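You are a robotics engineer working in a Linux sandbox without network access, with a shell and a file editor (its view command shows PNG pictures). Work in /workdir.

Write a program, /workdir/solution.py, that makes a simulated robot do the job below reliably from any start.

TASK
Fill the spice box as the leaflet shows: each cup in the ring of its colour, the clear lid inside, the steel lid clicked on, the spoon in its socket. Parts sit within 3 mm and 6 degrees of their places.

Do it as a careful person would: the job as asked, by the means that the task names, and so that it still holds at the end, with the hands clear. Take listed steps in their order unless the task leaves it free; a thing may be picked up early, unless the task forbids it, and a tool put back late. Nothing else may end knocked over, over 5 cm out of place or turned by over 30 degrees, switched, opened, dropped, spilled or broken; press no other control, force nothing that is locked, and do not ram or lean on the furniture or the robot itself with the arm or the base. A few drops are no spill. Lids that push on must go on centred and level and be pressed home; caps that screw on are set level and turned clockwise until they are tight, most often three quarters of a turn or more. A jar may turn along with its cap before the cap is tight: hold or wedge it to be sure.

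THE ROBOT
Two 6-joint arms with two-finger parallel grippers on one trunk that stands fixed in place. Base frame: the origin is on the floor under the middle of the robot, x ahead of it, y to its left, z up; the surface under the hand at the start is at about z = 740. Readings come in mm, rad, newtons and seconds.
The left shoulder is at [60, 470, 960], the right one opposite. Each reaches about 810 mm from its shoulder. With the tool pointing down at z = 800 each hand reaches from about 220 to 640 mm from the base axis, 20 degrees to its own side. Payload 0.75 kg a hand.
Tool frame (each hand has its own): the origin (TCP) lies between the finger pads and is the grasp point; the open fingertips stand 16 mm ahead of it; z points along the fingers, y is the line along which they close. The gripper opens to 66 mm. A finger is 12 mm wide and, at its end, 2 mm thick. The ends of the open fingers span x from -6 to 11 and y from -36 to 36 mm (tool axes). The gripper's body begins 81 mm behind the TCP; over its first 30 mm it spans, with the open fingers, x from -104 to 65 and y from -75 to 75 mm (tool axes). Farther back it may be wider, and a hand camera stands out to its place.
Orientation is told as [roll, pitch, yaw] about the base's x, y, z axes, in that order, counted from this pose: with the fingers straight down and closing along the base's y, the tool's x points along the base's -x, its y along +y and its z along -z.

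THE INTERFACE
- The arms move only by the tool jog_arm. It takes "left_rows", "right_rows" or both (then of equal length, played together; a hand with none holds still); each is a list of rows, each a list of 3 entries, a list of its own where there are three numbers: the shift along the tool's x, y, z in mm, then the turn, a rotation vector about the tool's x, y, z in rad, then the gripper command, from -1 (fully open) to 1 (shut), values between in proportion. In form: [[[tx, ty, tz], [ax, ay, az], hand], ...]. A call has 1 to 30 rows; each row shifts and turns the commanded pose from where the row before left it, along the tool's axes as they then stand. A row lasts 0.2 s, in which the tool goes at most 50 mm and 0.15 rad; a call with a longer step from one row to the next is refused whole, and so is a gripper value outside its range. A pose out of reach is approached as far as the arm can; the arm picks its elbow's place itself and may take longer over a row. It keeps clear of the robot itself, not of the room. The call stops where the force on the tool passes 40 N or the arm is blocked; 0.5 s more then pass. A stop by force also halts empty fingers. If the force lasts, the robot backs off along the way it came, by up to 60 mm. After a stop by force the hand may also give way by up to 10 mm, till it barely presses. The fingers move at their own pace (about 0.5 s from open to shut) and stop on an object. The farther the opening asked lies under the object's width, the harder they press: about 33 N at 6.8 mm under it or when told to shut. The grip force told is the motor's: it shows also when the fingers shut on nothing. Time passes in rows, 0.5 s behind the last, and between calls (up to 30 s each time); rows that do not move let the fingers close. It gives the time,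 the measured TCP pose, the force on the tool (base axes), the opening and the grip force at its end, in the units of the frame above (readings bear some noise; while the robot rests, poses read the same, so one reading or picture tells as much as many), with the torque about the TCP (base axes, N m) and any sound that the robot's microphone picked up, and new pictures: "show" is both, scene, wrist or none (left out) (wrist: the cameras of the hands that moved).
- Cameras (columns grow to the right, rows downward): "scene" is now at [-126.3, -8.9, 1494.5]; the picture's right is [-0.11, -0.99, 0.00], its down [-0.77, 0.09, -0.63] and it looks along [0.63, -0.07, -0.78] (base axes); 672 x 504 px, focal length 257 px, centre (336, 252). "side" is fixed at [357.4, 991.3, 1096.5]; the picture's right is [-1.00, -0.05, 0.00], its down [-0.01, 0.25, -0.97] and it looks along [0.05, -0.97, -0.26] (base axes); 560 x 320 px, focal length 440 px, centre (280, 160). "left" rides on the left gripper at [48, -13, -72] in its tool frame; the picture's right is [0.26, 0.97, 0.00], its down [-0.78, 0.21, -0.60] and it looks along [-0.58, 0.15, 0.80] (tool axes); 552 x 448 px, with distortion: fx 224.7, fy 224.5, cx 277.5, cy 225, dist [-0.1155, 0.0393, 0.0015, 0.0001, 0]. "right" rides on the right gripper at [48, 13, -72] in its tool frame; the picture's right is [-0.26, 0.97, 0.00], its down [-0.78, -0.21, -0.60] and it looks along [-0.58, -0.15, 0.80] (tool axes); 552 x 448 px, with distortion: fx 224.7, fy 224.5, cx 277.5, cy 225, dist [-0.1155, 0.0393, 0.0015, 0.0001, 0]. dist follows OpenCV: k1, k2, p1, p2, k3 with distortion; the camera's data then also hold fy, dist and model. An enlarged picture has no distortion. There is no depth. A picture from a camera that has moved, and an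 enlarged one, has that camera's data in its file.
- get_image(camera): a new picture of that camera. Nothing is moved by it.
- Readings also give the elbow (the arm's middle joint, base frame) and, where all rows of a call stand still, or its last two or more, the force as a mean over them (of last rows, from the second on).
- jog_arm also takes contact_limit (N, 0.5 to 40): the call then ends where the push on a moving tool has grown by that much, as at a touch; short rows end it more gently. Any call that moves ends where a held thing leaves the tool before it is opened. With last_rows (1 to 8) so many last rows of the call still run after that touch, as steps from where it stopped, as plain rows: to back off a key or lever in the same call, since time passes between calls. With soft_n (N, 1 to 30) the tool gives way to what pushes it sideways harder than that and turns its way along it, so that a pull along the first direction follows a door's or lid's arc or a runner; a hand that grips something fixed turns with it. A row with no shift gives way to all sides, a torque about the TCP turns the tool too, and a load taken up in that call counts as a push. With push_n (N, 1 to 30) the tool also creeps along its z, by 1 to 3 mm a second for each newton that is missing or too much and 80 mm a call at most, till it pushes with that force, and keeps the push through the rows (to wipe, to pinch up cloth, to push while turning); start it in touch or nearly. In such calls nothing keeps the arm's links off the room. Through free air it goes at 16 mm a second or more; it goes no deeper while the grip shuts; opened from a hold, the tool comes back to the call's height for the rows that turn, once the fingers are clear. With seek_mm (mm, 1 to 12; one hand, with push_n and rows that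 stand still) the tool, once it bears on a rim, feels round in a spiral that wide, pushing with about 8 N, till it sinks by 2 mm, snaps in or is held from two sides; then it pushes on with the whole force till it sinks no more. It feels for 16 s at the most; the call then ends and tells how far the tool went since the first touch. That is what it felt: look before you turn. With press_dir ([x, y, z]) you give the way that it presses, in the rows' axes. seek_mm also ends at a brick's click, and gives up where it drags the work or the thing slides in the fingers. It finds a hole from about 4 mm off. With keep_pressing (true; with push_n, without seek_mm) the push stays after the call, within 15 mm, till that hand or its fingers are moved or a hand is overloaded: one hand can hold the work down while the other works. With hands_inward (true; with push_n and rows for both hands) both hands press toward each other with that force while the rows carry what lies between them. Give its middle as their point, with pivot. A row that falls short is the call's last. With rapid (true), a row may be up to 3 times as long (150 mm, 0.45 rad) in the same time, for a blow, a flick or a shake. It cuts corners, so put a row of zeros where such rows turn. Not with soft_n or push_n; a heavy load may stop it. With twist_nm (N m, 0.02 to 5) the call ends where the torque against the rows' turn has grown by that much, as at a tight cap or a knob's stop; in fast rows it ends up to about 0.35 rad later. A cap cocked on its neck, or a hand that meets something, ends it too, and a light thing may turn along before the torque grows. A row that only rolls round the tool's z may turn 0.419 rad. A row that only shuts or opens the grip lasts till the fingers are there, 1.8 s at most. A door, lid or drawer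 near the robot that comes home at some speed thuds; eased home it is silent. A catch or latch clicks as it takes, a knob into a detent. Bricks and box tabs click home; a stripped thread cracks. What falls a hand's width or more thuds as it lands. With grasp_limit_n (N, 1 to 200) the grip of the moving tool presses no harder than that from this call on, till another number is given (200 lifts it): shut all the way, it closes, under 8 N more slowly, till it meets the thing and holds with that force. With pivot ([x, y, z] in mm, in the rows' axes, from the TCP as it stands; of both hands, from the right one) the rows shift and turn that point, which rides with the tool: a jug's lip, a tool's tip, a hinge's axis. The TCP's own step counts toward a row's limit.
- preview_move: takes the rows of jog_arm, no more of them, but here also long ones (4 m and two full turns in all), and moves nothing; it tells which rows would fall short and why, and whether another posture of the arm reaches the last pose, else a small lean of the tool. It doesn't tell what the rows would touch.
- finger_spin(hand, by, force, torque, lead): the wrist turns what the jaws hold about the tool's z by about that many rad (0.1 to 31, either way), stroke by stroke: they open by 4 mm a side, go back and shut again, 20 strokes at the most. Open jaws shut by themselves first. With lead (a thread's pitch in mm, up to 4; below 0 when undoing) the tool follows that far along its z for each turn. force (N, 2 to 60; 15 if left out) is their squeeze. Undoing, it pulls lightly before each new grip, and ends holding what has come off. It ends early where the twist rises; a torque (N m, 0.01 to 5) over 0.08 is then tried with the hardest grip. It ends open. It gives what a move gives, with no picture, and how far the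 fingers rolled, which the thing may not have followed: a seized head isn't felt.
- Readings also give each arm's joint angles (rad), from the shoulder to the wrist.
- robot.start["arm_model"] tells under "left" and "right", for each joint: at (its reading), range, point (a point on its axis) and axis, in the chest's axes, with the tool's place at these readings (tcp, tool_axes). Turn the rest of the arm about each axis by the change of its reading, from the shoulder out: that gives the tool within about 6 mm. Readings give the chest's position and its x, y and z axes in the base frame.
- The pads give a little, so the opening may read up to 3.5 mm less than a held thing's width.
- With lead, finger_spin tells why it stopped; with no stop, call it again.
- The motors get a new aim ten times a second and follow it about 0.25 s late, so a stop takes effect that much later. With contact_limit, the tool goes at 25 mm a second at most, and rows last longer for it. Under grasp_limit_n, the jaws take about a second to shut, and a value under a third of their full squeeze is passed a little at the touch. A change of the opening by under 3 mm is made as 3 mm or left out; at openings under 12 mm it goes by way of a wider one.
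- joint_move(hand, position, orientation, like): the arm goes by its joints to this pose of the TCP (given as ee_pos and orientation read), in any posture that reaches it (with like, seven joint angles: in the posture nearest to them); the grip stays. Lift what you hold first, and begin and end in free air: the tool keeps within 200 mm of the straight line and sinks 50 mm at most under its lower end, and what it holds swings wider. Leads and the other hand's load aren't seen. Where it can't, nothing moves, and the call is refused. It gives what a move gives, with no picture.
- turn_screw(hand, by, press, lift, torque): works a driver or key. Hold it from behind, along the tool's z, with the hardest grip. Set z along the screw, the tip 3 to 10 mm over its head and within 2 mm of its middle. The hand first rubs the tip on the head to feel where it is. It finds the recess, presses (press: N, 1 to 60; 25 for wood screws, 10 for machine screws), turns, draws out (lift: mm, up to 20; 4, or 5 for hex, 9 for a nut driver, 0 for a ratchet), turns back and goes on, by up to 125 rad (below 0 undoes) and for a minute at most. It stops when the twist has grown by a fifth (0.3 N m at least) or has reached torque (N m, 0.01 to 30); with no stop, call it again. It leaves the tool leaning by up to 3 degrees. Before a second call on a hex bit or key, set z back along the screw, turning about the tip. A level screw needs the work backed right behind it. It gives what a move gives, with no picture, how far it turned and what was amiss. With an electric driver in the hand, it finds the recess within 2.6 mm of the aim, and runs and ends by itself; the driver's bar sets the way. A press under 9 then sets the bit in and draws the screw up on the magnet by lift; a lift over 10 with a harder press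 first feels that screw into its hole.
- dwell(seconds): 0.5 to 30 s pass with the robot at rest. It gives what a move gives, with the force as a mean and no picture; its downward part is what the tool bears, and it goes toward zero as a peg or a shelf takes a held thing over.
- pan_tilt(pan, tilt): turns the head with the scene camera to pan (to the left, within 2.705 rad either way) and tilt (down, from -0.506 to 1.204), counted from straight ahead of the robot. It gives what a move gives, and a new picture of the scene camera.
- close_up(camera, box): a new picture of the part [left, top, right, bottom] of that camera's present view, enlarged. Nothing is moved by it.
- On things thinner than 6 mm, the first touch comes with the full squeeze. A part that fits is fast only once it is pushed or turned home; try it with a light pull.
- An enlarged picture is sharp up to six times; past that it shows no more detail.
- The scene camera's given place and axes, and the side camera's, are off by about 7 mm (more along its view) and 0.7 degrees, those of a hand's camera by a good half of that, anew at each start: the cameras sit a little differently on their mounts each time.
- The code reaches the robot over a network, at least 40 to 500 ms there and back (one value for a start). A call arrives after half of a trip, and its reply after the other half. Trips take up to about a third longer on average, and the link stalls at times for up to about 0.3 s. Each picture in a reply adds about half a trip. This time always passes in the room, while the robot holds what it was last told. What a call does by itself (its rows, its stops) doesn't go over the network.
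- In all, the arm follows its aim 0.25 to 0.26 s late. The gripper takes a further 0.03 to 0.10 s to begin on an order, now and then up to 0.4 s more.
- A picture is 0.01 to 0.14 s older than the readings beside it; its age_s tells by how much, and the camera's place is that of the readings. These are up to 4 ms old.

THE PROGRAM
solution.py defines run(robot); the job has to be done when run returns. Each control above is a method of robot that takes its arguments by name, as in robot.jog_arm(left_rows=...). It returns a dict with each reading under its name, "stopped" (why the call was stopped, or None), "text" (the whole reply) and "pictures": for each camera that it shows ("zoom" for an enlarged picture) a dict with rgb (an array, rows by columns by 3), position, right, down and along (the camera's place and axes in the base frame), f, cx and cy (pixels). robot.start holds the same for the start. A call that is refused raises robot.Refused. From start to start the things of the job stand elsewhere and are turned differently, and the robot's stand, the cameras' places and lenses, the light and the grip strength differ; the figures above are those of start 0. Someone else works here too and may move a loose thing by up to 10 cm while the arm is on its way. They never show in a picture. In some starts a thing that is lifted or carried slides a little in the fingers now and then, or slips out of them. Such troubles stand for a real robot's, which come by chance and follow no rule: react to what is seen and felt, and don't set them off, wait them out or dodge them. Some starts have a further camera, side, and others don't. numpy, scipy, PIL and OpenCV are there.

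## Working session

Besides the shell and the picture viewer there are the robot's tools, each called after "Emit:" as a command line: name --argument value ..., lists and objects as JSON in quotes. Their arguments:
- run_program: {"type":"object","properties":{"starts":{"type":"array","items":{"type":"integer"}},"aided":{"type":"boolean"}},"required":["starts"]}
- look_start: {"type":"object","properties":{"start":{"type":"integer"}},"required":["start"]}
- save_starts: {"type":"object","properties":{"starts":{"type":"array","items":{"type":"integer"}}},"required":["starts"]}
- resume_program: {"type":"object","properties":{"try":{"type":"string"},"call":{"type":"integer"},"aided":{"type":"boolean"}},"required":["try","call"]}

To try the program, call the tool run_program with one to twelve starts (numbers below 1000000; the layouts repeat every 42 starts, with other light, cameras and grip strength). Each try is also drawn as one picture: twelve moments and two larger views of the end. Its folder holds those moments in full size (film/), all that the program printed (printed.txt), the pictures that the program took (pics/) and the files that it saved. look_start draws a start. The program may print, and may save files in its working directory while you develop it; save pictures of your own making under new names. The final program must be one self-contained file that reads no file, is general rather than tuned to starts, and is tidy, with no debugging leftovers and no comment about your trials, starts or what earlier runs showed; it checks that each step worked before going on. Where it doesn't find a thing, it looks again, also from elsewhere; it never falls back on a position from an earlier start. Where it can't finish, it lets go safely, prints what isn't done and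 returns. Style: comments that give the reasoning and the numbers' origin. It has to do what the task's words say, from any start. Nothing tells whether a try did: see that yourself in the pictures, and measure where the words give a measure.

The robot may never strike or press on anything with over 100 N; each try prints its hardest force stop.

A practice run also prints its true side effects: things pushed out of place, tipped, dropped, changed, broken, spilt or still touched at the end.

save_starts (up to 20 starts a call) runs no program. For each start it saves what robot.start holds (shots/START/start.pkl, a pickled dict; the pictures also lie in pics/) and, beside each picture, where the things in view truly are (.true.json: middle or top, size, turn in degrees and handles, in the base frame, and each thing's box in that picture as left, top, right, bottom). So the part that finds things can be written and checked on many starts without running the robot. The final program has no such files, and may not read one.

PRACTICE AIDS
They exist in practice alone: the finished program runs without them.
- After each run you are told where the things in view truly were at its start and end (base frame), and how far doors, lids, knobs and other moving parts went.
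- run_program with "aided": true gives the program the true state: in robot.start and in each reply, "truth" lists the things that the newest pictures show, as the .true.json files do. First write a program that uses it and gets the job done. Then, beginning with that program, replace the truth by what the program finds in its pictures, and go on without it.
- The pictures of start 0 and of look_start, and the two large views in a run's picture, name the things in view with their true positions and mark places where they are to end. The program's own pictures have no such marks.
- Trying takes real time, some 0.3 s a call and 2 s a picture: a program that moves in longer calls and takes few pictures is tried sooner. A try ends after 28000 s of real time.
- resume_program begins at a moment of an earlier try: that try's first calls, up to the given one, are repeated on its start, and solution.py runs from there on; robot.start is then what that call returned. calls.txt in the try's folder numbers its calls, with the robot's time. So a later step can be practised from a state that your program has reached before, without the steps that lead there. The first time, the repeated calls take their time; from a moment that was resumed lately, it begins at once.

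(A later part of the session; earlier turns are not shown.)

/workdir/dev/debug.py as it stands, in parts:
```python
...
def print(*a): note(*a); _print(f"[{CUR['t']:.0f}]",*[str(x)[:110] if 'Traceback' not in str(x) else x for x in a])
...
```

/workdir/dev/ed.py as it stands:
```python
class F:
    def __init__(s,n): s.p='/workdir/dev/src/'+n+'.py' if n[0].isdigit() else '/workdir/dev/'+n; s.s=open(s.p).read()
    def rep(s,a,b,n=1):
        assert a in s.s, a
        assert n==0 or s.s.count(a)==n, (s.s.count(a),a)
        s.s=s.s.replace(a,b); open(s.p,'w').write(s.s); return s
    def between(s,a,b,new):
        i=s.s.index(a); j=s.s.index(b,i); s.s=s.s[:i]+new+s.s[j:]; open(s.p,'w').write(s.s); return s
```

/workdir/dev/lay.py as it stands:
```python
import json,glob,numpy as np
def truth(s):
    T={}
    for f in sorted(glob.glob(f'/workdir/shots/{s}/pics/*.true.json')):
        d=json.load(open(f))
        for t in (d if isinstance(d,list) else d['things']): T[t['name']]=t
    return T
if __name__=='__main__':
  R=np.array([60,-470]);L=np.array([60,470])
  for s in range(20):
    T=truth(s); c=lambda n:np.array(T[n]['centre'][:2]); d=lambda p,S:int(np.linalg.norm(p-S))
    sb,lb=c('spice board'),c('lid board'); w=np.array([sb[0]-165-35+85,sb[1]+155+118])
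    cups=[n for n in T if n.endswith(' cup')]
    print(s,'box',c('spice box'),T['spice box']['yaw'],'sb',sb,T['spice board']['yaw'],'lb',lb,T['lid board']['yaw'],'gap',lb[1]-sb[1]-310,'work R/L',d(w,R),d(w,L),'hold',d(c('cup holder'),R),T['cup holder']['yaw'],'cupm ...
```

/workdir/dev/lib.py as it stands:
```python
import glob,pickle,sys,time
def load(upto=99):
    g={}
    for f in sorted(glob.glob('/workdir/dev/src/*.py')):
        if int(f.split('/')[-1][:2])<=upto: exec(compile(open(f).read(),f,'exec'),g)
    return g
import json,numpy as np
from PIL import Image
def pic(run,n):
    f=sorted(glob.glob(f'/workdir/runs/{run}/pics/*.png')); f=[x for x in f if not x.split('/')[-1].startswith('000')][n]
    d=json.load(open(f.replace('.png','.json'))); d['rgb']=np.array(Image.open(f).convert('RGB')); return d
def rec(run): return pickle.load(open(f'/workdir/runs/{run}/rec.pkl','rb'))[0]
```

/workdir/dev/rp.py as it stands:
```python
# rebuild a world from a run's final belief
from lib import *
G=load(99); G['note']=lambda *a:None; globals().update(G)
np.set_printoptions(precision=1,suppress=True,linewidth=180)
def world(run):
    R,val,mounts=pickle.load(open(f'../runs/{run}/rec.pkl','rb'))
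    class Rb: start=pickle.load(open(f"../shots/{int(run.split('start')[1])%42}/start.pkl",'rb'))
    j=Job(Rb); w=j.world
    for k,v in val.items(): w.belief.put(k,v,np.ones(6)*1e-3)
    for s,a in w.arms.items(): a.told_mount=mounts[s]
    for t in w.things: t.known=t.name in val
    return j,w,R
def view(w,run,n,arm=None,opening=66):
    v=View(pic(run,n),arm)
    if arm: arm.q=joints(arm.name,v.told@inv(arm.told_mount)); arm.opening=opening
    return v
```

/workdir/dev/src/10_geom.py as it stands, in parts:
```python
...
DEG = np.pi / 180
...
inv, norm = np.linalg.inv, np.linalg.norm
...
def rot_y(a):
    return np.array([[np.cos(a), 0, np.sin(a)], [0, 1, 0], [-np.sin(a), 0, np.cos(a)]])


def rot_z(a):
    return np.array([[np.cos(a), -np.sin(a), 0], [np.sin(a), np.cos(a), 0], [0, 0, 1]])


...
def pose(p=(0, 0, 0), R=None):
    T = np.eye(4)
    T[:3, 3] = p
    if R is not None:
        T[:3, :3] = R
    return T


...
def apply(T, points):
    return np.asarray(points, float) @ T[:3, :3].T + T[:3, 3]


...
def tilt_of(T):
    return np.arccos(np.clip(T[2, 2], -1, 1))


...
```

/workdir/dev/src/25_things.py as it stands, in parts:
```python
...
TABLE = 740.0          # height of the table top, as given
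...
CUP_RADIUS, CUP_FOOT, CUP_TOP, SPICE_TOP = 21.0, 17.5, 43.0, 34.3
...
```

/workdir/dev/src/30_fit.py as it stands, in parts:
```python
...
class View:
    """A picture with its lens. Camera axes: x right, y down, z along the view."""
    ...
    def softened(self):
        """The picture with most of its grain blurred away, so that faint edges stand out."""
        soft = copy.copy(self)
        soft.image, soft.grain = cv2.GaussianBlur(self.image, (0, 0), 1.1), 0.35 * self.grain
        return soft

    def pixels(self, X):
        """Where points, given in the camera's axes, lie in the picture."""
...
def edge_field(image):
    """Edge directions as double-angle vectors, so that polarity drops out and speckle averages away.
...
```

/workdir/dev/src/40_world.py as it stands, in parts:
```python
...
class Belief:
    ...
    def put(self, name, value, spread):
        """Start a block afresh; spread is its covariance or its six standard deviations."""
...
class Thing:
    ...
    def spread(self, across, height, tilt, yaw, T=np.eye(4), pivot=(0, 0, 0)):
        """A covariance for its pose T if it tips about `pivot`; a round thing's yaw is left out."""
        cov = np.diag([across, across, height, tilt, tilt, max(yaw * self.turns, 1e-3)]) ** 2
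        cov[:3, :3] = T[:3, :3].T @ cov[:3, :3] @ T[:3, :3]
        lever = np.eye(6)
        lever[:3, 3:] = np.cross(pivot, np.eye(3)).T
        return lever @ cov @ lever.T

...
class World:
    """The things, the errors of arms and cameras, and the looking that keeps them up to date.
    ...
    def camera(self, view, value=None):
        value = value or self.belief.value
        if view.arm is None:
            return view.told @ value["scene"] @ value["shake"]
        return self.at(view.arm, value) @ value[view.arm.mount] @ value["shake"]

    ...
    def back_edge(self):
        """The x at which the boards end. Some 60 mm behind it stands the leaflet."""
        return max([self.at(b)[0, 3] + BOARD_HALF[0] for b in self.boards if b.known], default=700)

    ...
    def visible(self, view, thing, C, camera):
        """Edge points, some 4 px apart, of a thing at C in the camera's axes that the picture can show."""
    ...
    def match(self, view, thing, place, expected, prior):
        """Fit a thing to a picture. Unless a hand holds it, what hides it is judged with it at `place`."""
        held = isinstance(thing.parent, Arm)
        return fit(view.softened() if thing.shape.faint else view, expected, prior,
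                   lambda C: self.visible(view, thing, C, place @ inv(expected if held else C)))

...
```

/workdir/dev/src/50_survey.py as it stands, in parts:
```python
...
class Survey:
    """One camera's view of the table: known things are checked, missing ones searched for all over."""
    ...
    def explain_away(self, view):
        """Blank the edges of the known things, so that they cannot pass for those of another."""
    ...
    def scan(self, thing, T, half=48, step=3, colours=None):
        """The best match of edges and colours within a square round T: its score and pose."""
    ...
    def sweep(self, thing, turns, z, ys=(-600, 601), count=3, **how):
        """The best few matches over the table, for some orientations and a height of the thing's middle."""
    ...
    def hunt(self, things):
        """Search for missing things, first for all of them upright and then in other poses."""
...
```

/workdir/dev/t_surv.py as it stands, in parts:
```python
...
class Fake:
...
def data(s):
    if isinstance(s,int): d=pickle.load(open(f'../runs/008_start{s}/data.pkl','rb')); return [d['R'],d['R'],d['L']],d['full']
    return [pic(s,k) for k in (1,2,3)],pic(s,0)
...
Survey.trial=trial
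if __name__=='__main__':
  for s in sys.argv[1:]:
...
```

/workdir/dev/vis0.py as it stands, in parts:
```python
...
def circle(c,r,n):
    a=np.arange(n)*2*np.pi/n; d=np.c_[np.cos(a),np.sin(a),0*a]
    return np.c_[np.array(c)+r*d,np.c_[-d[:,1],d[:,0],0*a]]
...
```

Emit:
run_program --starts '[1,6,7,15,43,48,49,57]' --aided true

```text
start 1: the program ran to its end; ended at 65 s after 27 calls; force stops 0; side effects: none; picture: runs/018_start1/film.png
truly, at the start (base frame, mm): spice box middle [490.0, -32.0, 768.0], turned -90.0 degrees; cup holder middle [577.0, -411.0, 755.0], turned -146.0 degrees; salt cup middle [400.0, -270.0, 770.0], turned -90.0 degrees; turmeric cup middle [345.0, -407.0, 770.0], turned 71.0 degrees; mustard seed cup middle [497.0, -240.0, 770.0], turned -66.0 degrees; fennel cup middle [390.0, -347.0, 770.0], turned -90.0 degrees; chilli powder cup middle [590.0, -174.0, 770.0], turned -14.0 degrees; cumin cup middle [272.0, -309.0, 767.0], turned -112.0 degrees; rock salt cup middle [371.0, -182.0, 770.0], turned -59.0 degrees; clear inner lid middle [358.0, 206.0, 759.0], turned -98.0 degrees; spice spoon middle [315.0, -190.0, 791.0], turned -90.0 degrees; spice box lid middle [523.0, 310.0, 774.0], turned -98.0 degrees; spice board middle [450.0, -315.0, 755.0], turned -90.0 degrees; lid board middle [445.0, 260.0, 744.0], turned -98.0 degrees
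truly, at the end (base frame, mm): spice box middle [490.0, -32.0, 768.0], turned -90.0 degrees; cup holder middle [577.0, -411.0, 755.0], turned -146.0 degrees; salt cup middle [400.0, -270.0, 770.0], turned -90.0 degrees; turmeric cup middle [345.0, -407.0, 770.0], turned 71.0 degrees; mustard seed cup middle [497.0, -240.0, 770.0], turned -66.0 degrees; fennel cup middle [390.0, -347.0, 770.0], turned -90.0 degrees; chilli powder cup middle [590.0, -174.0, 770.0], turned -14.0 degrees; cumin cup middle [272.0, -309.0, 767.0], turned -112.0 degrees; rock salt cup middle [371.0, -182.0, 770.0], turned -59.0 degrees; clear inner lid middle [358.0, 206.0, 759.0], turned -98.0 degrees; spice spoon middle [315.0, -190.0, 791.0], turned -90.0 degrees; spice box lid middle [523.0, 310.0, 774.0], turned -98.0 degrees; spice board middle [450.0, -315.0, 755.0], turned -90.0 degrees; lid board middle [445.0, 260.0, 744.0], turned -98.0 degrees; blue napkin middle [642.0, 568.0, 765.0], its own corners [[600.0, 576.0, 741.0], [638.0, 678.0, 741.0], [592.0, 587.0, 789.0], [707.0, 444.0, 743.0]], 21% lying open
[51] cumin True {'name': 'cumin cup', 'centre': [272.0, -309.0, 767.0], 'size': [42.0, 42.0, 43.0], 'yaw': -112.0, 'tilt': 23, (array([[   0.9,    0. ,   -0.3,  278.1],
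       [   0. ,    1. ,    0. , -319.4],
       [   0.3,   -0. ,    
[51] zoom 11
[64] no reach 3.141592653589793
[64] END hold402y-56t7 salt267 fenn386 must197 chil234 turm362 rock152 cumi360t23 clea264 stee333 spoo187y0

start 6: the program ran to its end; ended at 68 s after 29 calls; force stops 0; side effects: none; picture: runs/018_start6/film.png
truly, at the start (base frame, mm): spice box middle [495.0, 24.0, 768.0], turned -93.0 degrees; cup holder middle [544.0, -334.0, 759.0], turned 12.0 degrees; salt cup middle [400.0, -220.0, 770.0], turned -90.0 degrees; turmeric cup middle [288.0, -363.0, 770.0], turned 25.0 degrees; mustard seed cup middle [474.0, -166.0, 770.0], turned 96.0 degrees; fennel cup middle [390.0, -297.0, 770.0], turned -90.0 degrees; chilli powder cup middle [639.0, -198.0, 767.0], turned -13.0 degrees; cumin cup middle [298.0, -52.0, 761.0], turned 122.0 degrees; rock salt cup middle [305.0, -211.0, 770.0], turned 81.0 degrees; clear inner lid middle [385.0, 243.0, 759.0], turned -87.0 degrees; spice spoon middle [315.0, -140.0, 791.0], turned -90.0 degrees; spice box lid middle [526.0, 377.0, 774.0], turned -87.0 degrees; spice board middle [450.0, -265.0, 755.0], turned -90.0 degrees; lid board middle [459.0, 314.0, 744.0], turned -87.0 degrees; spice box leaflet middle [767.0, 2.0, 873.0], turned -93.0 degrees
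truly, at the end (base frame, mm): spice box middle [495.0, 24.0, 768.0], turned -93.0 degrees; cup holder middle [544.0, -334.0, 759.0], turned 12.0 degrees; salt cup middle [400.0, -220.0, 770.0], turned -90.0 degrees; turmeric cup middle [288.0, -363.0, 770.0], turned 25.0 degrees; mustard seed cup middle [474.0, -166.0, 770.0], turned 96.0 degrees; fennel cup middle [390.0, -297.0, 770.0], turned -90.0 degrees; chilli powder cup middle [639.0, -198.0, 767.0], turned -13.0 degrees; cumin cup middle [298.0, -52.0, 761.0], turned 122.0 degrees; rock salt cup middle [305.0, -211.0, 770.0], turned 81.0 degrees; clear inner lid middle [385.0, 243.0, 759.0], turned -87.0 degrees; spice spoon middle [315.0, -140.0, 791.0], turned -90.0 degrees; spice box lid middle [526.0, 377.0, 774.0], turned -87.0 degrees; spice board middle [450.0, -265.0, 755.0], turned -90.0 degrees; spice box leaflet middle [767.0, 2.0, 873.0], turned -93.0 degrees; lid board middle [459.0, 314.0, 744.0], turned -87.0 degrees; yellow t-shirt middle [633.0, -591.0, 772.0], its own corners (two of the hem, then the upper outer ends) [[554.0, -595.0, 741.0], [626.0, -587.0, 741.0], [682.0, -689.0, 741.0], [578.0, -514.0, 741.0]], the middle of its top edge [717.0, -614.0, 745.0], 21% lying open
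[57] chilli True {'name': 'chilli powder cup', 'centre': [639.0, -198.0, 767.0], 'size': [42.0, 42.0, 43.0], 'yaw': -13.0, 'til (array([[  0. ,   1. ,  -0. , 688.5],
       [  0. ,  -0. ,  -1. , -27.5],
       [ -1. ,  -0. ,  -0. , 762.5]
[57] zoom 16
[67] no reach 1.5
[67] no reach 3.141592653589793
[67] END hold374y105 salt274 fenn392 must186 chil323t57 turm400 rock263 cumi192 clea237 stee344 spoo189y3

start 7: the program ran to its end; ended at 76 s after 27 calls; force stops 0; side effects: none; picture: runs/018_start7/film.png
truly, at the start (base frame, mm): spice box middle [490.0, 68.0, 768.0], turned -90.0 degrees; cup holder middle [564.0, -302.0, 756.0], turned -176.0 degrees; salt cup middle [400.0, -170.0, 770.0], turned -90.0 degrees; turmeric cup middle [422.0, -363.0, 770.0], turned 165.0 degrees; mustard seed cup middle [476.0, -76.0, 770.0], turned 134.0 degrees; fennel cup middle [425.0, -254.0, 770.0], turned -95.0 degrees; chilli powder cup middle [578.0, -106.0, 770.0], turned 115.0 degrees; cumin cup middle [270.0, -155.0, 766.0], turned -90.0 degrees; rock salt cup middle [284.0, -17.0, 761.0], turned 105.0 degrees; clear inner lid middle [356.0, 286.0, 759.0], turned -87.0 degrees; spice spoon middle [315.0, -90.0, 791.0], turned -90.0 degrees; spice box lid middle [497.0, 420.0, 774.0], turned -87.0 degrees; spice board middle [450.0, -215.0, 755.0], turned -90.0 degrees; lid board middle [430.0, 356.0, 744.0], turned -87.0 degrees
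truly, at the end (base frame, mm): spice box middle [490.0, 68.0, 768.0], turned -90.0 degrees; cup holder middle [564.0, -302.0, 756.0], turned -176.0 degrees; salt cup middle [400.0, -170.0, 770.0], turned -90.0 degrees; turmeric cup middle [422.0, -363.0, 770.0], turned 165.0 degrees; mustard seed cup middle [476.0, -76.0, 770.0], turned 134.0 degrees; fennel cup middle [425.0, -254.0, 770.0], turned -95.0 degrees; chilli powder cup middle [578.0, -106.0, 770.0], turned 115.0 degrees; cumin cup middle [270.0, -155.0, 766.0], turned -90.0 degrees; rock salt cup middle [284.0, -17.0, 761.0], turned 105.0 degrees; clear inner lid middle [356.0, 286.0, 759.0], turned -87.0 degrees; spice spoon middle [315.0, -90.0, 791.0], turned -90.0 degrees; spice box lid middle [497.0, 420.0, 774.0], turned -87.0 degrees; spice board middle [450.0, -215.0, 755.0], turned -90.0 degrees; lid board middle [430.0, 356.0, 744.0], turned -87.0 degrees; blue napkin middle [642.0, 668.0, 765.0], its own corners [[600.0, 676.0, 741.0], [638.0, 778.0, 741.0], [592.0, 687.0, 789.0], [707.0, 544.0, 743.0]], 21% lying open
[57] cumin True {'name': 'cumin cup', 'centre': [270.0, -155.0, 766.0], 'size': [42.0, 42.0, 43.0], 'yaw': -90.0, 'tilt': 20,  (array([[   1. ,    0. ,   -0.2,  270.8],
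       [   0. ,    1. ,    0.1, -155.9],
       [   0.2,   -0.1,    
[57] zoom 11
[74] no reach 3.141592653589793
[74] END hold390y-86t5 salt267 fenn380 must143 chil258 turm394 rock172 cumi315t20 clea248 stee341 spoo187y0

start 15: the program ran to its end; ended at 72 s after 32 calls; force stops 0; side effects: none; picture: runs/018_start15/film.png
truly, at the start (base frame, mm): spice box middle [476.0, 16.0, 768.0], turned -91.0 degrees; cup holder middle [572.0, -356.0, 756.0], turned -69.0 degrees; salt cup middle [400.0, -220.0, 770.0], turned -90.0 degrees; turmeric cup middle [243.0, -383.0, 761.0], turned 92.0 degrees; mustard seed cup middle [305.0, -52.0, 761.0], turned -75.0 degrees; fennel cup middle [390.0, -297.0, 770.0], turned -90.0 degrees; chilli powder cup middle [565.0, -204.0, 770.0], turned 89.0 degrees; cumin cup middle [304.0, -210.0, 770.0], turned 172.0 degrees; rock salt cup middle [484.0, -155.0, 770.0], turned 155.0 degrees; clear inner lid middle [384.0, 230.0, 759.0], turned -86.0 degrees; spice spoon middle [315.0, -140.0, 791.0], turned -90.0 degrees; spice box lid middle [523.0, 365.0, 774.0], turned -86.0 degrees; lid board middle [457.0, 301.0, 744.0], turned -86.0 degrees; spice board middle [450.0, -265.0, 755.0], turned -90.0 degrees
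truly, at the end (base frame, mm): spice box middle [476.0, 16.0, 768.0], turned -91.0 degrees; cup holder middle [572.0, -356.0, 756.0], turned -69.0 degrees; salt cup middle [400.0, -220.0, 770.0], turned -90.0 degrees; turmeric cup middle [243.0, -383.0, 761.0], turned 92.0 degrees; mustard seed cup middle [305.0, -52.0, 761.0], turned -75.0 degrees; fennel cup middle [390.0, -297.0, 770.0], turned -90.0 degrees; chilli powder cup middle [565.0, -204.0, 770.0], turned 89.0 degrees; cumin cup middle [304.0, -210.0, 770.0], turned 172.0 degrees; rock salt cup middle [484.0, -155.0, 770.0], turned 155.0 degrees; clear inner lid middle [384.0, 230.0, 759.0], turned -86.0 degrees; spice spoon middle [315.0, -140.0, 791.0], turned -90.0 degrees; spice box lid middle [523.0, 365.0, 774.0], turned -86.0 degrees; spice board middle [450.0, -265.0, 755.0], turned -90.0 degrees; lid board middle [457.0, 301.0, 744.0], turned -86.0 degrees; blue napkin middle [642.0, 618.0, 765.0], its own corners [[600.0, 626.0, 741.0], [638.0, 728.0, 741.0], [592.0, 637.0, 789.0], [707.0, 494.0, 743.0]], 21% lying open; yellow t-shirt middle [633.0, -591.0, 772.0], its own corners (two of the hem, then the upper outer ends) [[554.0, -595.0, 741.0], [626.0, -587.0, 741.0], [682.0, -689.0, 741.0], [578.0, -514.0, 741.0]], the middle of its top edge [717.0, -614.0, 745.0], 21% lying open
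[58] turmeric True {'name': 'turmeric cup', 'centre': [243.0, -383.0, 761.0], 'size': [42.0, 42.0, 43.0], 'yaw': 92.0, 'tilt': 90 (array([[   0.4,    0. ,    0.9,  225.5],
       [   0. ,    1. ,   -0. , -352.7],
       [  -0.9,    0. ,    
[58] zoom 16
[70] no reach 3.141592653589793
[70] END hold397y22t5 salt260 fenn378 must225 chil302 turm425t90 rock167 cumi295 clea225 stee341 spoo171y1

start 43: the program ran to its end; ended at 65 s after 27 calls; force stops 0; side effects: none; picture: runs/018_start43/film.png
truly, at the start (base frame, mm): spice box middle [490.0, -32.0, 768.0], turned -90.0 degrees; cup holder middle [578.0, -411.0, 755.0], turned -146.0 degrees; salt cup middle [400.0, -270.0, 770.0], turned -90.0 degrees; turmeric cup middle [345.0, -407.0, 770.0], turned 71.0 degrees; mustard seed cup middle [497.0, -240.0, 770.0], turned -66.0 degrees; fennel cup middle [390.0, -347.0, 770.0], turned -90.0 degrees; chilli powder cup middle [590.0, -174.0, 770.0], turned -14.0 degrees; cumin cup middle [272.0, -309.0, 767.0], turned -112.0 degrees; rock salt cup middle [371.0, -182.0, 770.0], turned -59.0 degrees; clear inner lid middle [358.0, 206.0, 759.0], turned -98.0 degrees; spice spoon middle [315.0, -190.0, 791.0], turned -90.0 degrees; spice box lid middle [522.0, 310.0, 774.0], turned -98.0 degrees; lid board middle [445.0, 260.0, 744.0], turned -98.0 degrees; spice board middle [450.0, -315.0, 755.0], turned -90.0 degrees
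truly, at the end (base frame, mm): spice box middle [490.0, -32.0, 768.0], turned -90.0 degrees; cup holder middle [578.0, -411.0, 755.0], turned -146.0 degrees; salt cup middle [400.0, -270.0, 770.0], turned -90.0 degrees; turmeric cup middle [345.0, -407.0, 770.0], turned 71.0 degrees; mustard seed cup middle [497.0, -240.0, 770.0], turned -66.0 degrees; fennel cup middle [390.0, -347.0, 770.0], turned -90.0 degrees; chilli powder cup middle [590.0, -174.0, 770.0], turned -14.0 degrees; cumin cup middle [272.0, -309.0, 767.0], turned -112.0 degrees; rock salt cup middle [371.0, -182.0, 770.0], turned -59.0 degrees; clear inner lid middle [358.0, 206.0, 759.0], turned -98.0 degrees; spice spoon middle [315.0, -190.0, 791.0], turned -90.0 degrees; spice box lid middle [522.0, 310.0, 774.0], turned -98.0 degrees; spice board middle [450.0, -315.0, 755.0], turned -90.0 degrees; lid board middle [445.0, 260.0, 744.0], turned -98.0 degrees; blue napkin middle [641.0, 568.0, 765.0], its own corners [[600.0, 576.0, 741.0], [638.0, 678.0, 741.0], [592.0, 587.0, 789.0], [707.0, 444.0, 743.0]], 21% lying open
[51] cumin True {'name': 'cumin cup', 'centre': [272.0, -309.0, 767.0], 'size': [42.0, 42.0, 43.0], 'yaw': -112.0, 'tilt': 23, (array([[   1. ,    0. ,   -0.1,  266.3],
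       [   0. ,    1. ,    0. , -315.3],
       [   0.1,   -0. ,    
[51] zoom 11
[64] no reach 3.141592653589793
[64] END hold402y-56t7 salt267 fenn386 must197 chil234 turm362 rock152 cumi360t23 clea264 stee333 spoo187y0

start 48: the program ran to its end; ended at 105 s after 34 calls; force stops 0; side effects: none; picture: runs/018_start48/film.png
truly, at the start (base frame, mm): spice box middle [495.0, 24.0, 768.0], turned -93.0 degrees; cup holder middle [544.0, -334.0, 759.0], turned 12.0 degrees; salt cup middle [400.0, -220.0, 770.0], turned -90.0 degrees; turmeric cup middle [288.0, -363.0, 770.0], turned 25.0 degrees; mustard seed cup middle [474.0, -166.0, 770.0], turned 96.0 degrees; fennel cup middle [390.0, -297.0, 770.0], turned -90.0 degrees; chilli powder cup middle [639.0, -198.0, 767.0], turned -13.0 degrees; cumin cup middle [298.0, -52.0, 761.0], turned 122.0 degrees; rock salt cup middle [305.0, -211.0, 770.0], turned 81.0 degrees; clear inner lid middle [385.0, 244.0, 759.0], turned -87.0 degrees; spice spoon middle [315.0, -140.0, 791.0], turned -90.0 degrees; spice box lid middle [526.0, 378.0, 774.0], turned -87.0 degrees; spice board middle [450.0, -265.0, 755.0], turned -90.0 degrees; lid board middle [459.0, 314.0, 744.0], turned -87.0 degrees
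truly, at the end (base frame, mm): spice box middle [495.0, 24.0, 768.0], turned -93.0 degrees; cup holder middle [544.0, -334.0, 759.0], turned 12.0 degrees; salt cup middle [400.0, -220.0, 770.0], turned -90.0 degrees; turmeric cup middle [288.0, -363.0, 770.0], turned 25.0 degrees; mustard seed cup middle [474.0, -166.0, 770.0], turned 96.0 degrees; fennel cup middle [390.0, -297.0, 770.0], turned -90.0 degrees; chilli powder cup middle [639.0, -198.0, 767.0], turned -13.0 degrees; cumin cup middle [298.0, -52.0, 761.0], turned 122.0 degrees; rock salt cup middle [305.0, -211.0, 770.0], turned 81.0 degrees; clear inner lid middle [385.0, 244.0, 759.0], turned -87.0 degrees; spice spoon middle [315.0, -140.0, 791.0], turned -90.0 degrees; spice box lid middle [526.0, 378.0, 774.0], turned -87.0 degrees; spice board middle [450.0, -265.0, 755.0], turned -90.0 degrees; spice box leaflet middle [767.0, 2.0, 873.0], turned -93.0 degrees; lid board middle [459.0, 314.0, 744.0], turned -87.0 degrees; blue napkin middle [641.0, 618.0, 765.0], its own corners [[600.0, 626.0, 741.0], [638.0, 728.0, 741.0], [592.0, 637.0, 789.0], [707.0, 494.0, 743.0]], 21% lying open
[62] chilli True {'name': 'chilli powder cup', 'centre': [639.0, -198.0, 767.0], 'size': [42.0, 42.0, 43.0], 'yaw': -13.0, 'til (array([[ -0. ,  -1. ,   0.1, 697.1],
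       [ -0. ,   0.1,   1. , -86.7],
       [ -1. ,  -0. ,  -0. , 761.4]
[62] zoom 21
[103] no reach 1.5
[103] no reach 3.141592653589793
[103] END hold374y105 salt274 fenn392 must186 chil323t57 turm400 rock263 cumi192 clea238 stee345 spoo189y3

start 49: the program ran to its end; ended at 70 s after 27 calls; force stops 0; side effects: none; picture: runs/018_start49/film.png
truly, at the start (base frame, mm): spice box middle [490.0, 68.0, 768.0], turned -90.0 degrees; cup holder middle [564.0, -302.0, 756.0], turned -176.0 degrees; salt cup middle [400.0, -170.0, 770.0], turned -90.0 degrees; turmeric cup middle [422.0, -363.0, 770.0], turned 165.0 degrees; mustard seed cup middle [476.0, -76.0, 770.0], turned 134.0 degrees; fennel cup middle [425.0, -254.0, 770.0], turned -95.0 degrees; chilli powder cup middle [578.0, -106.0, 770.0], turned 116.0 degrees; cumin cup middle [270.0, -155.0, 766.0], turned -90.0 degrees; rock salt cup middle [284.0, -17.0, 761.0], turned 105.0 degrees; clear inner lid middle [356.0, 286.0, 759.0], turned -87.0 degrees; spice spoon middle [315.0, -90.0, 791.0], turned -90.0 degrees; spice box lid middle [497.0, 420.0, 774.0], turned -87.0 degrees; spice board middle [450.0, -215.0, 755.0], turned -90.0 degrees; lid board middle [430.0, 356.0, 744.0], turned -87.0 degrees
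truly, at the end (base frame, mm): spice box middle [490.0, 68.0, 768.0], turned -90.0 degrees; cup holder middle [564.0, -302.0, 756.0], turned -176.0 degrees; salt cup middle [400.0, -170.0, 770.0], turned -90.0 degrees; turmeric cup middle [422.0, -363.0, 770.0], turned 165.0 degrees; mustard seed cup middle [476.0, -76.0, 770.0], turned 134.0 degrees; fennel cup middle [425.0, -254.0, 770.0], turned -95.0 degrees; chilli powder cup middle [578.0, -106.0, 770.0], turned 116.0 degrees; cumin cup middle [270.0, -155.0, 766.0], turned -90.0 degrees; rock salt cup middle [284.0, -17.0, 761.0], turned 105.0 degrees; clear inner lid middle [356.0, 286.0, 759.0], turned -87.0 degrees; spice spoon middle [315.0, -90.0, 791.0], turned -90.0 degrees; spice box lid middle [497.0, 420.0, 774.0], turned -87.0 degrees; spice board middle [450.0, -215.0, 755.0], turned -90.0 degrees; lid board middle [430.0, 356.0, 744.0], turned -87.0 degrees; blue napkin middle [641.0, 668.0, 765.0], its own corners [[600.0, 676.0, 741.0], [638.0, 778.0, 741.0], [592.0, 687.0, 789.0], [707.0, 544.0, 743.0]], 21% lying open
[54] cumin True {'name': 'cumin cup', 'centre': [270.0, -155.0, 766.0], 'size': [42.0, 42.0, 43.0], 'yaw': -90.0, 'tilt': 20,  (array([[   1. ,   -0. ,   -0.2,  275.1],
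       [  -0. ,    1. ,   -0.1, -153. ],
       [   0.2,    0.1,    
[54] zoom 11
[68] no reach 3.141592653589793
[68] END hold390y-86t5 salt267 fenn380 must143 chil258 turm394 rock172 cumi315t20 clea248 stee341 spoo187y0

start 57: the program ran to its end; ended at 95 s after 37 calls; force stops 0; side effects: none; picture: runs/018_start57/film.png
truly, at the start (base frame, mm): spice box middle [476.0, 16.0, 768.0], turned -91.0 degrees; cup holder middle [573.0, -355.0, 756.0], turned -69.0 degrees; salt cup middle [400.0, -220.0, 770.0], turned -90.0 degrees; turmeric cup middle [243.0, -383.0, 761.0], turned 92.0 degrees; mustard seed cup middle [305.0, -52.0, 761.0], turned -75.0 degrees; fennel cup middle [390.0, -297.0, 770.0], turned -90.0 degrees; chilli powder cup middle [565.0, -204.0, 770.0], turned 89.0 degrees; cumin cup middle [304.0, -210.0, 770.0], turned 172.0 degrees; rock salt cup middle [484.0, -155.0, 770.0], turned 155.0 degrees; clear inner lid middle [384.0, 230.0, 759.0], turned -86.0 degrees; spice spoon middle [315.0, -140.0, 791.0], turned -90.0 degrees; spice box lid middle [523.0, 365.0, 774.0], turned -86.0 degrees; spice board middle [450.0, -265.0, 755.0], turned -90.0 degrees; lid board middle [457.0, 301.0, 744.0], turned -86.0 degrees
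truly, at the end (base frame, mm): spice box middle [476.0, 16.0, 768.0], turned -91.0 degrees; cup holder middle [573.0, -355.0, 756.0], turned -69.0 degrees; salt cup middle [400.0, -220.0, 770.0], turned -90.0 degrees; turmeric cup middle [243.0, -383.0, 761.0], turned 92.0 degrees; mustard seed cup middle [305.0, -52.0, 761.0], turned -75.0 degrees; fennel cup middle [390.0, -297.0, 770.0], turned -90.0 degrees; chilli powder cup middle [565.0, -204.0, 770.0], turned 89.0 degrees; cumin cup middle [304.0, -210.0, 770.0], turned 172.0 degrees; rock salt cup middle [484.0, -155.0, 770.0], turned 155.0 degrees; clear inner lid middle [384.0, 230.0, 759.0], turned -86.0 degrees; spice spoon middle [315.0, -140.0, 791.0], turned -90.0 degrees; spice box lid middle [523.0, 365.0, 774.0], turned -86.0 degrees; spice board middle [450.0, -265.0, 755.0], turned -90.0 degrees; lid board middle [457.0, 301.0, 744.0], turned -86.0 degrees; blue napkin middle [641.0, 618.0, 765.0], its own corners [[600.0, 626.0, 741.0], [638.0, 728.0, 741.0], [592.0, 637.0, 789.0], [707.0, 494.0, 743.0]], 21% lying open; yellow t-shirt middle [633.0, -590.0, 772.0], its own corners (two of the hem, then the upper outer ends) [[554.0, -595.0, 741.0], [626.0, -587.0, 741.0], [682.0, -689.0, 741.0], [579.0, -513.0, 741.0]], the middle of its top edge [717.0, -613.0, 745.0], 21% lying open
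[55] turmeric True {'name': 'turmeric cup', 'centre': [243.0, -383.0, 761.0], 'size': [42.0, 42.0, 43.0], 'yaw': 92.0, 'tilt': 90 (array([[   0.5,    0. ,    0.9,  225.8],
       [   0. ,    1. ,   -0. , -337.7],
       [  -0.9,    0. ,    
[55] zoom 21
[95] no reach 3.141592653589793
[95] END hold396y22t5 salt260 fenn378 must225 chil302 turm425t90 rock167 cumi295 clea225 stee341 spoo171y1
```

```bash
cd /workdir/dev && cat > n3.py <<'E'
from rp import *
rows=[]
for s in (1,6,7,15):
    run=f'018_start{s}'; R=rec(run); ims=[]
    for r in [r for r in R if r[0]=='cam']:
        v=View(pic(run,r[1])); X=apply(inv(r[2]),r[4]); m=v.pixels(X); h=48*v.focal[0]/norm(X)
        if len(ims) in (1,3) and False: continue
        print(s,r[1],m,h)
        M=np.array([[h/125,0,m[0]-h],[0,h/125,m[1]-h]])
        ims.append(cv2.warpAffine((v.rgb[...,::-1]**.7*255).astype(np.uint8),M,(250,250),flags=cv2.WARP_INVERSE_MAP|cv2.INTER_CUBIC))
    ims=[ims[0],ims[1],ims[2],ims[-1]]
    rows.append(np.hstack(ims))
cv2.imwrite('m.png',np.vstack(rows))
E
rm -f m.png; python3 n3.py > /dev/null
```

```text
(no output)
```

View /workdir/dev/m.png

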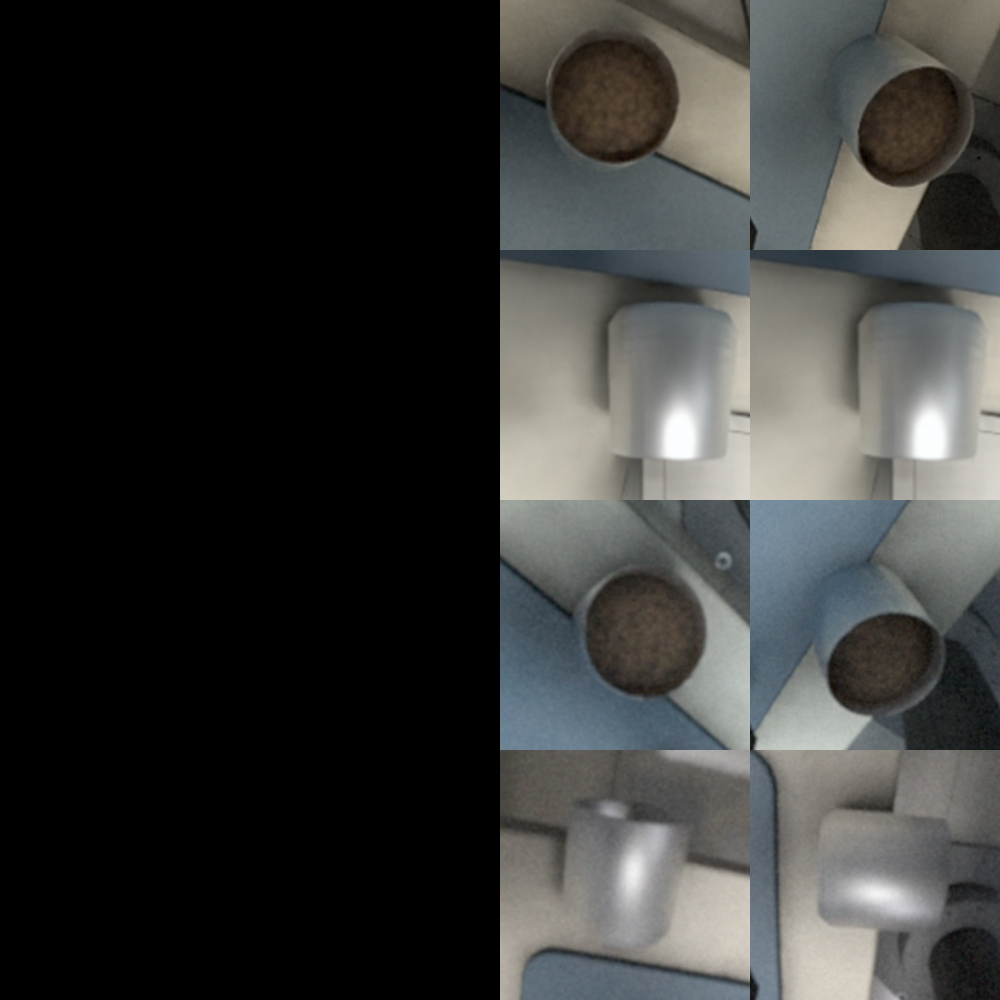

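```bash
cd /workdir/dev && sed -i 's/pic(run,r\[1\])/pic(run,r[1]+1)/; s/ims=\[ims\[0\],ims\[1\],ims\[2\],ims\[-1\]\]/ims=[ims[0],ims[2],ims[-1]]/; s/h=48\*/h=55*/' n3.py; rm -f m.png; python3 n3.py | head -5
```

```text
1 11 [343.3 257.4] 108.61422013772084
1 12 [271.4 129.1] 70.62925501606408
1 13 [268.  133.4] 130.11556213417916
1 14 [271.4 144.8] 85.36505886865302
1 15 [268.  163.7] 157.3837562824464
```

View /workdir/dev/m.png

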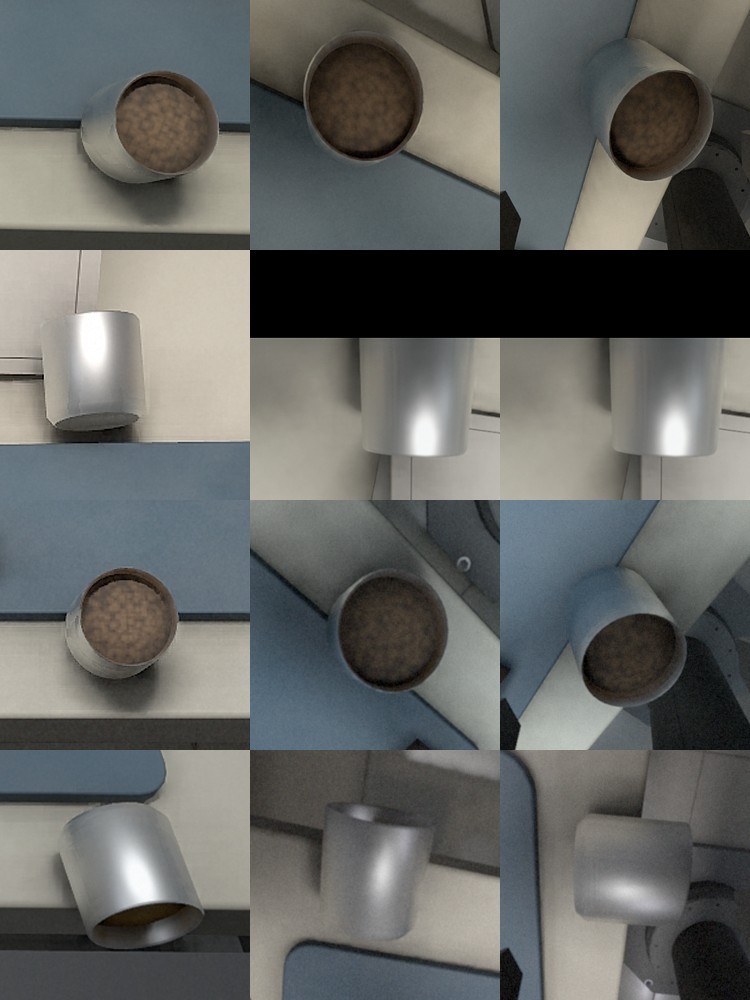

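```bash
cd /workdir/dev && cat > e6.py <<'E'
from ed import F
f=F('25_things')
f.rep("# A cup: rim, surface of the spice, and the upper edge of the chamfer round its foot.","# A cup: rim, surface of the spice, and both edges of the chamfer round its foot.")
f.rep("(0, 0, 3.8, CUP_RADIUS)],\n","(0, 0, 3.8, CUP_RADIUS), (0, 0, 0, CUP_FOOT)],\n")
E
python3 e6.py; cat > t_fall.py <<'E'
from t_surv import *
np.set_printoptions(precision=1,suppress=True,linewidth=180)
def setup(run):
    R=rec(run); r=[r for r in R if r[0]=='cam'][0]; name=r[3]
    tiles,full=data(run); w=World(Fake(tiles,full)); wide=View(full); wide.arm=None; w.belief.put('shake',pose(),np.ones(6)*1e-4); sv=Survey(w,wide)
    th=[t for t in w.things if t.name==name][0]
    sv.hunt([t for t in w.things[:-1] if t is not th])
    for v in sv.views: sv.explain_away(v)
    return w,sv,th,r[4],View(pic(run,r[1]+1))
if __name__=='__main__':
  for s in sys.argv[1:]:
    w,sv,th,c,z=setup(f'018_start{s}'); print(s,'edge',w.table_edge,w.back_edge(),c)
    turns = [rot_z(a * DEG) @ rot_y(tilt * DEG) for tilt, step in ((30, 45), (60, 30), (90, 18)) for a in range(0, 360, step)]
    t0=time.time()
    for X in sv.sweep(th,turns,TABLE+27,count=8,colours=sv.metal): print('  ',apply(X,th.middle).round(),round(tilt_of(X)/DEG),round(np.arctan2(X[1,2],X[0,2])/DEG),round(sv.scan(th,X,0)[0],2),round(sv.scan(th,X,0,colours=sv.metal)[0],2),'TRUE' if norm((apply(X,th.middle)-c)[:2])<22 else '')
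    print(time.time()-t0)
E
(python3 t_fall.py 6 48 > a.txt 2>&1 & python3 t_fall.py 15 57 > b.txt 2>&1; wait); cat a.txt b.txt
```

```text
6 edge 227.0 608.2536459761636 [ 639. -198.  767.]
   [ 265. -348.  767.] 30 135 0.35 0.41 
   [673. -51. 767.] 90 -90 0.34 0.39 
   [670.  99. 767.] 60 180 0.27 0.3 
   [ 637. -195.  767.] 60 120 0.27 0.32 TRUE
   [271. -42. 767.] 30 135 0.26 0.3 
   [673. -99. 767.] 60 -60 0.22 0.25 
   [ 466. -339.  767.] 60 120 0.24 0.27 
   [ 496. -369.  767.] 60 180 0.23 0.2 
30.06519389152527
48 edge 241.0 622.6833064960892 [ 639. -198.  767.]
   [ 274. -366.  767.] 30 135 0.31 0.36 
   [679. -69. 767.] 60 180 0.32 0.36 
   [685.  81. 767.] 60 180 0.26 0.3 
   [679. 597. 767.] 60 -150 0.27 0.31 
   [ 688. -126.  767.] 60 150 0.27 0.31 
   [ 649. -213.  767.] 60 120 0.26 0.3 TRUE
   [ 667. -168.  767.] 90 -108 0.11 0.13 
   [688. 120. 767.] 90 90 0.22 0.25 
29.190946578979492
15 edge 239.0 621.8826404540755 [ 243. -383.  761.]
   [ 243. -384.  767.] 30 135 0.39 0.45 TRUE
   [681. 591. 767.] 60 -150 0.28 0.32 
   [ 246. -411.  767.] 90 -90 0.29 0.33 
   [687. 120. 767.] 90 90 0.25 0.28 
   [288. -57. 767.] 30 -135 0.27 0.31 
   [ 498. -360.  767.] 60 120 0.26 0.29 
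   [ 246. -342.  767.] 60 0 0.25 0.29 
   [ 510. -393.  767.] 60 -90 0.26 0.3 
30.279176712036133
57 edge 243.0 628.5460010403523 [ 243. -383.  761.]
   [ 241. -378.  767.] 30 135 0.44 0.51 TRUE
   [691. 120. 767.] 90 90 0.27 0.31 
   [ 505. -354.  767.] 60 150 0.26 0.27 
   [ 289. -219.  767.] 60 0 0.29 0.34 
   [ 241. -333.  767.] 30 135 0.17 0.2 
   [289. -54. 767.] 30 -135 0.25 0.29 
   [691. 588. 767.] 60 -150 0.21 0.23 
   [694. 165. 767.] 30 180 0.25 0.28 
29.123409271240234
```

```bash
cd /workdir/dev && cat > n4.py <<'E'
from t_fall import *
rows=[]
for s in (6,48,15,57):
    run=f'018_start{s}'; r=[r for r in rec(run) if r[0]=='cam'][0]; c=r[4]; z=View(pic(run,r[1]+1)); t=View(pic(run,1)); ims=[]
    for v in (t,z):
        X=apply(inv(v.told),c); m=v.pixels(X); h=60*v.focal[0]/norm(X); M=np.array([[h/110,0,m[0]-h],[0,h/110,m[1]-h]])
        W=lambda im:cv2.warpAffine(np.clip(im*255,0,255).astype(np.uint8),M,(220,220),flags=cv2.WARP_INVERSE_MAP|cv2.INTER_LINEAR)
        ims+=[W(v.rgb[...,::-1]**.8),W(np.dstack([norm(v.field,axis=2)]*3))]
        print(s,v.grain)
    ims.append(W(np.dstack([norm(edge_field(z.softened().image)[0],axis=2)]*3)))
    rows.append(np.hstack(ims))
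cv2.imwrite('m.png',np.vstack(rows))
E
rm -f m.png; python3 n4.py
```

```text
6 0.009
6 0.009
48 0.012067127972841263
48 0.010208448395133018
15 0.009
15 0.009
57 0.009
57 0.009
```

View /workdir/dev/m.png

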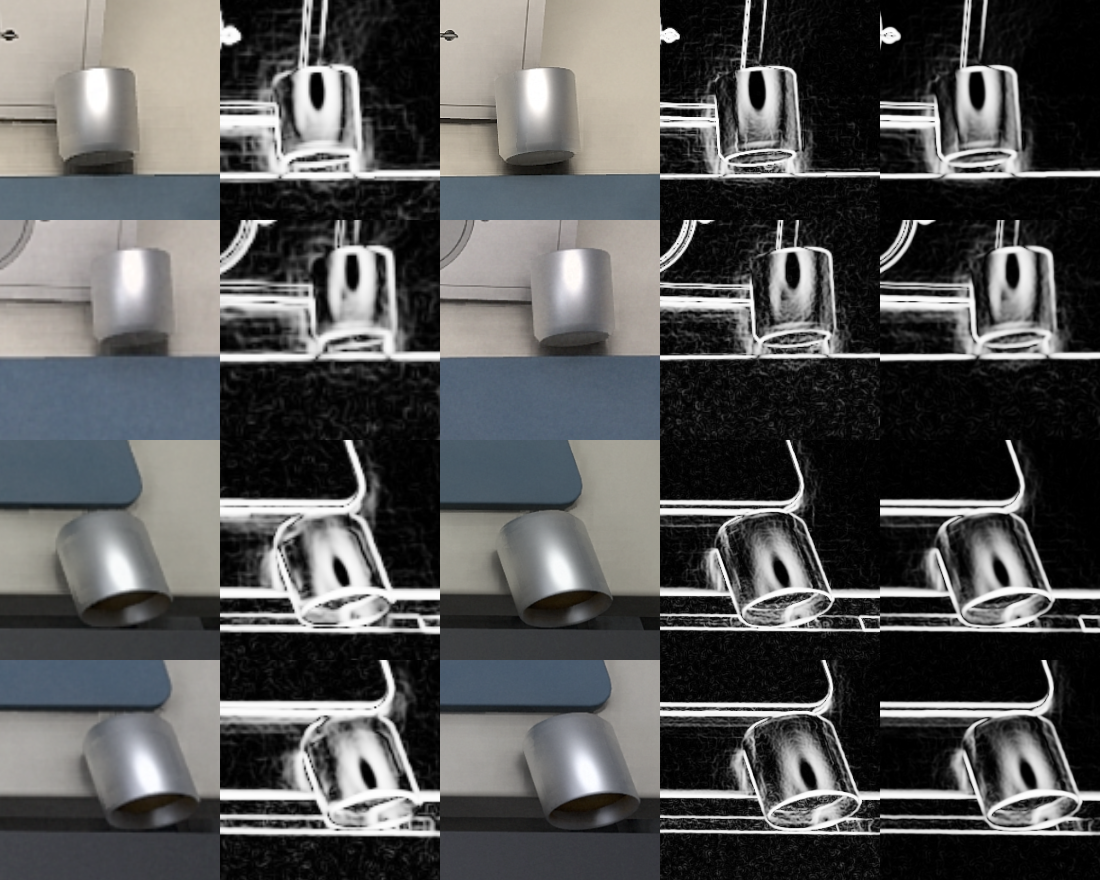

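```bash
cd /workdir/dev && cat > n5.py <<'E'
from t_fall import *
rows=[]
for s in (6,57):
    w,sv,th,c,z=setup(f'018_start{s}'); cam=w.camera(z); R=[]
    z.colour=None; sv.explain_away(z); views=sv.views; sv.views=[z]
    t0=time.time()
    for tilt in (15,30,45,60,75,90):
      for a in range(0,360,15):
        Rm=rot_z(a*DEG)@rot_y(tilt*DEG); sc,X=sv.scan(th,pose(c-Rm@th.middle,Rm),18,1.5); R.append((round(sc,2),tilt,a,X))
    R.sort(key=lambda r:-r[0]); ims=[]; print(time.time()-t0)
    for r in R[:5]:
        T=r[3]; sn=w.match(z,th,T,inv(cam)@T,th.spread(3,4,0.12,0,T,th.middle)); X=cam@sn.pose
        sv.views=[z]; own=sv.scan(th,X,0)[0]; sv.views=views; own3=sv.scan(th,X,3,1)[0]
        print(s,r[:3],round(sn.share,2),apply(X,th.middle),round(tilt_of(X)/DEG),round(np.arctan2(X[1,2],X[0,2])/DEG),own,own3)
        P=w.visible(z,th,sn.pose,cam)[0]; m=z.pixels(apply(inv(cam),c)).astype(int)
        im=cv2.resize((z.rgb[m[1]-70:m[1]+70,m[0]-70:m[0]+70,::-1]**.7*255).astype(np.uint8),(224,224),interpolation=cv2.INTER_CUBIC)
        for u in (z.pixels(apply(sn.pose,P))-m+70.5)*1.6: cv2.circle(im,(int(u[0]),int(u[1])),1,(0,255,0),-1)
        ims.append(im)
    rows.append(np.hstack(ims))
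cv2.imwrite('m.png',np.vstack(rows))
E
rm -f m.png; python3 n5.py
```

```text
0.9171080589294434
6 (np.float64(0.25), 60, 0) 0.74 [ 628.6 -185.8  767.1] 58 4 0.336643429989426 0.2839735918187843
6 (np.float64(0.25), 75, 270) 0.47 [ 634.2 -184.7  764.3] 75 -98 0.13045558935232066 0.3123553533014761
6 (np.float64(0.24), 45, 165) 0.37 [ 633.2 -185.7  769.3] 41 166 0.28281925024804333 0.3357383267815247
6 (np.float64(0.23), 15, 120) 0.46 [ 631.9 -185.6  769.3] 15 133 0.20572771108063226 0.26604478736008813
6 (np.float64(0.23), 15, 135) 0.47 [ 631.9 -185.9  767.8] 13 126 0.2352892813227989 0.26028667795146965
0.9271237850189209
57 (np.float64(0.47), 90, 180) 0.78 [ 234.9 -382.5  765.3] 90 -179 0.48555366355172036 0.38949359986842513
57 (np.float64(0.31), 30, 135) 0.41 [ 242.4 -380.7  761.9] 27 134 0.30680470384906944 0.41199527631036836
57 (np.float64(0.31), 60, 270) 0.5 [ 247.2 -385.2  758.9] 61 -89 0.31563149683945435 0.42777339204079395
57 (np.float64(0.3), 45, 120) 0.39 [ 243.6 -381.7  761. ] 46 124 0.3243788135843473 0.43749703993967454
57 (np.float64(0.3), 60, 165) 0.47 [ 239.3 -382.1  765.9] 47 152 0.2532387738331313 0.29201143191234585
```

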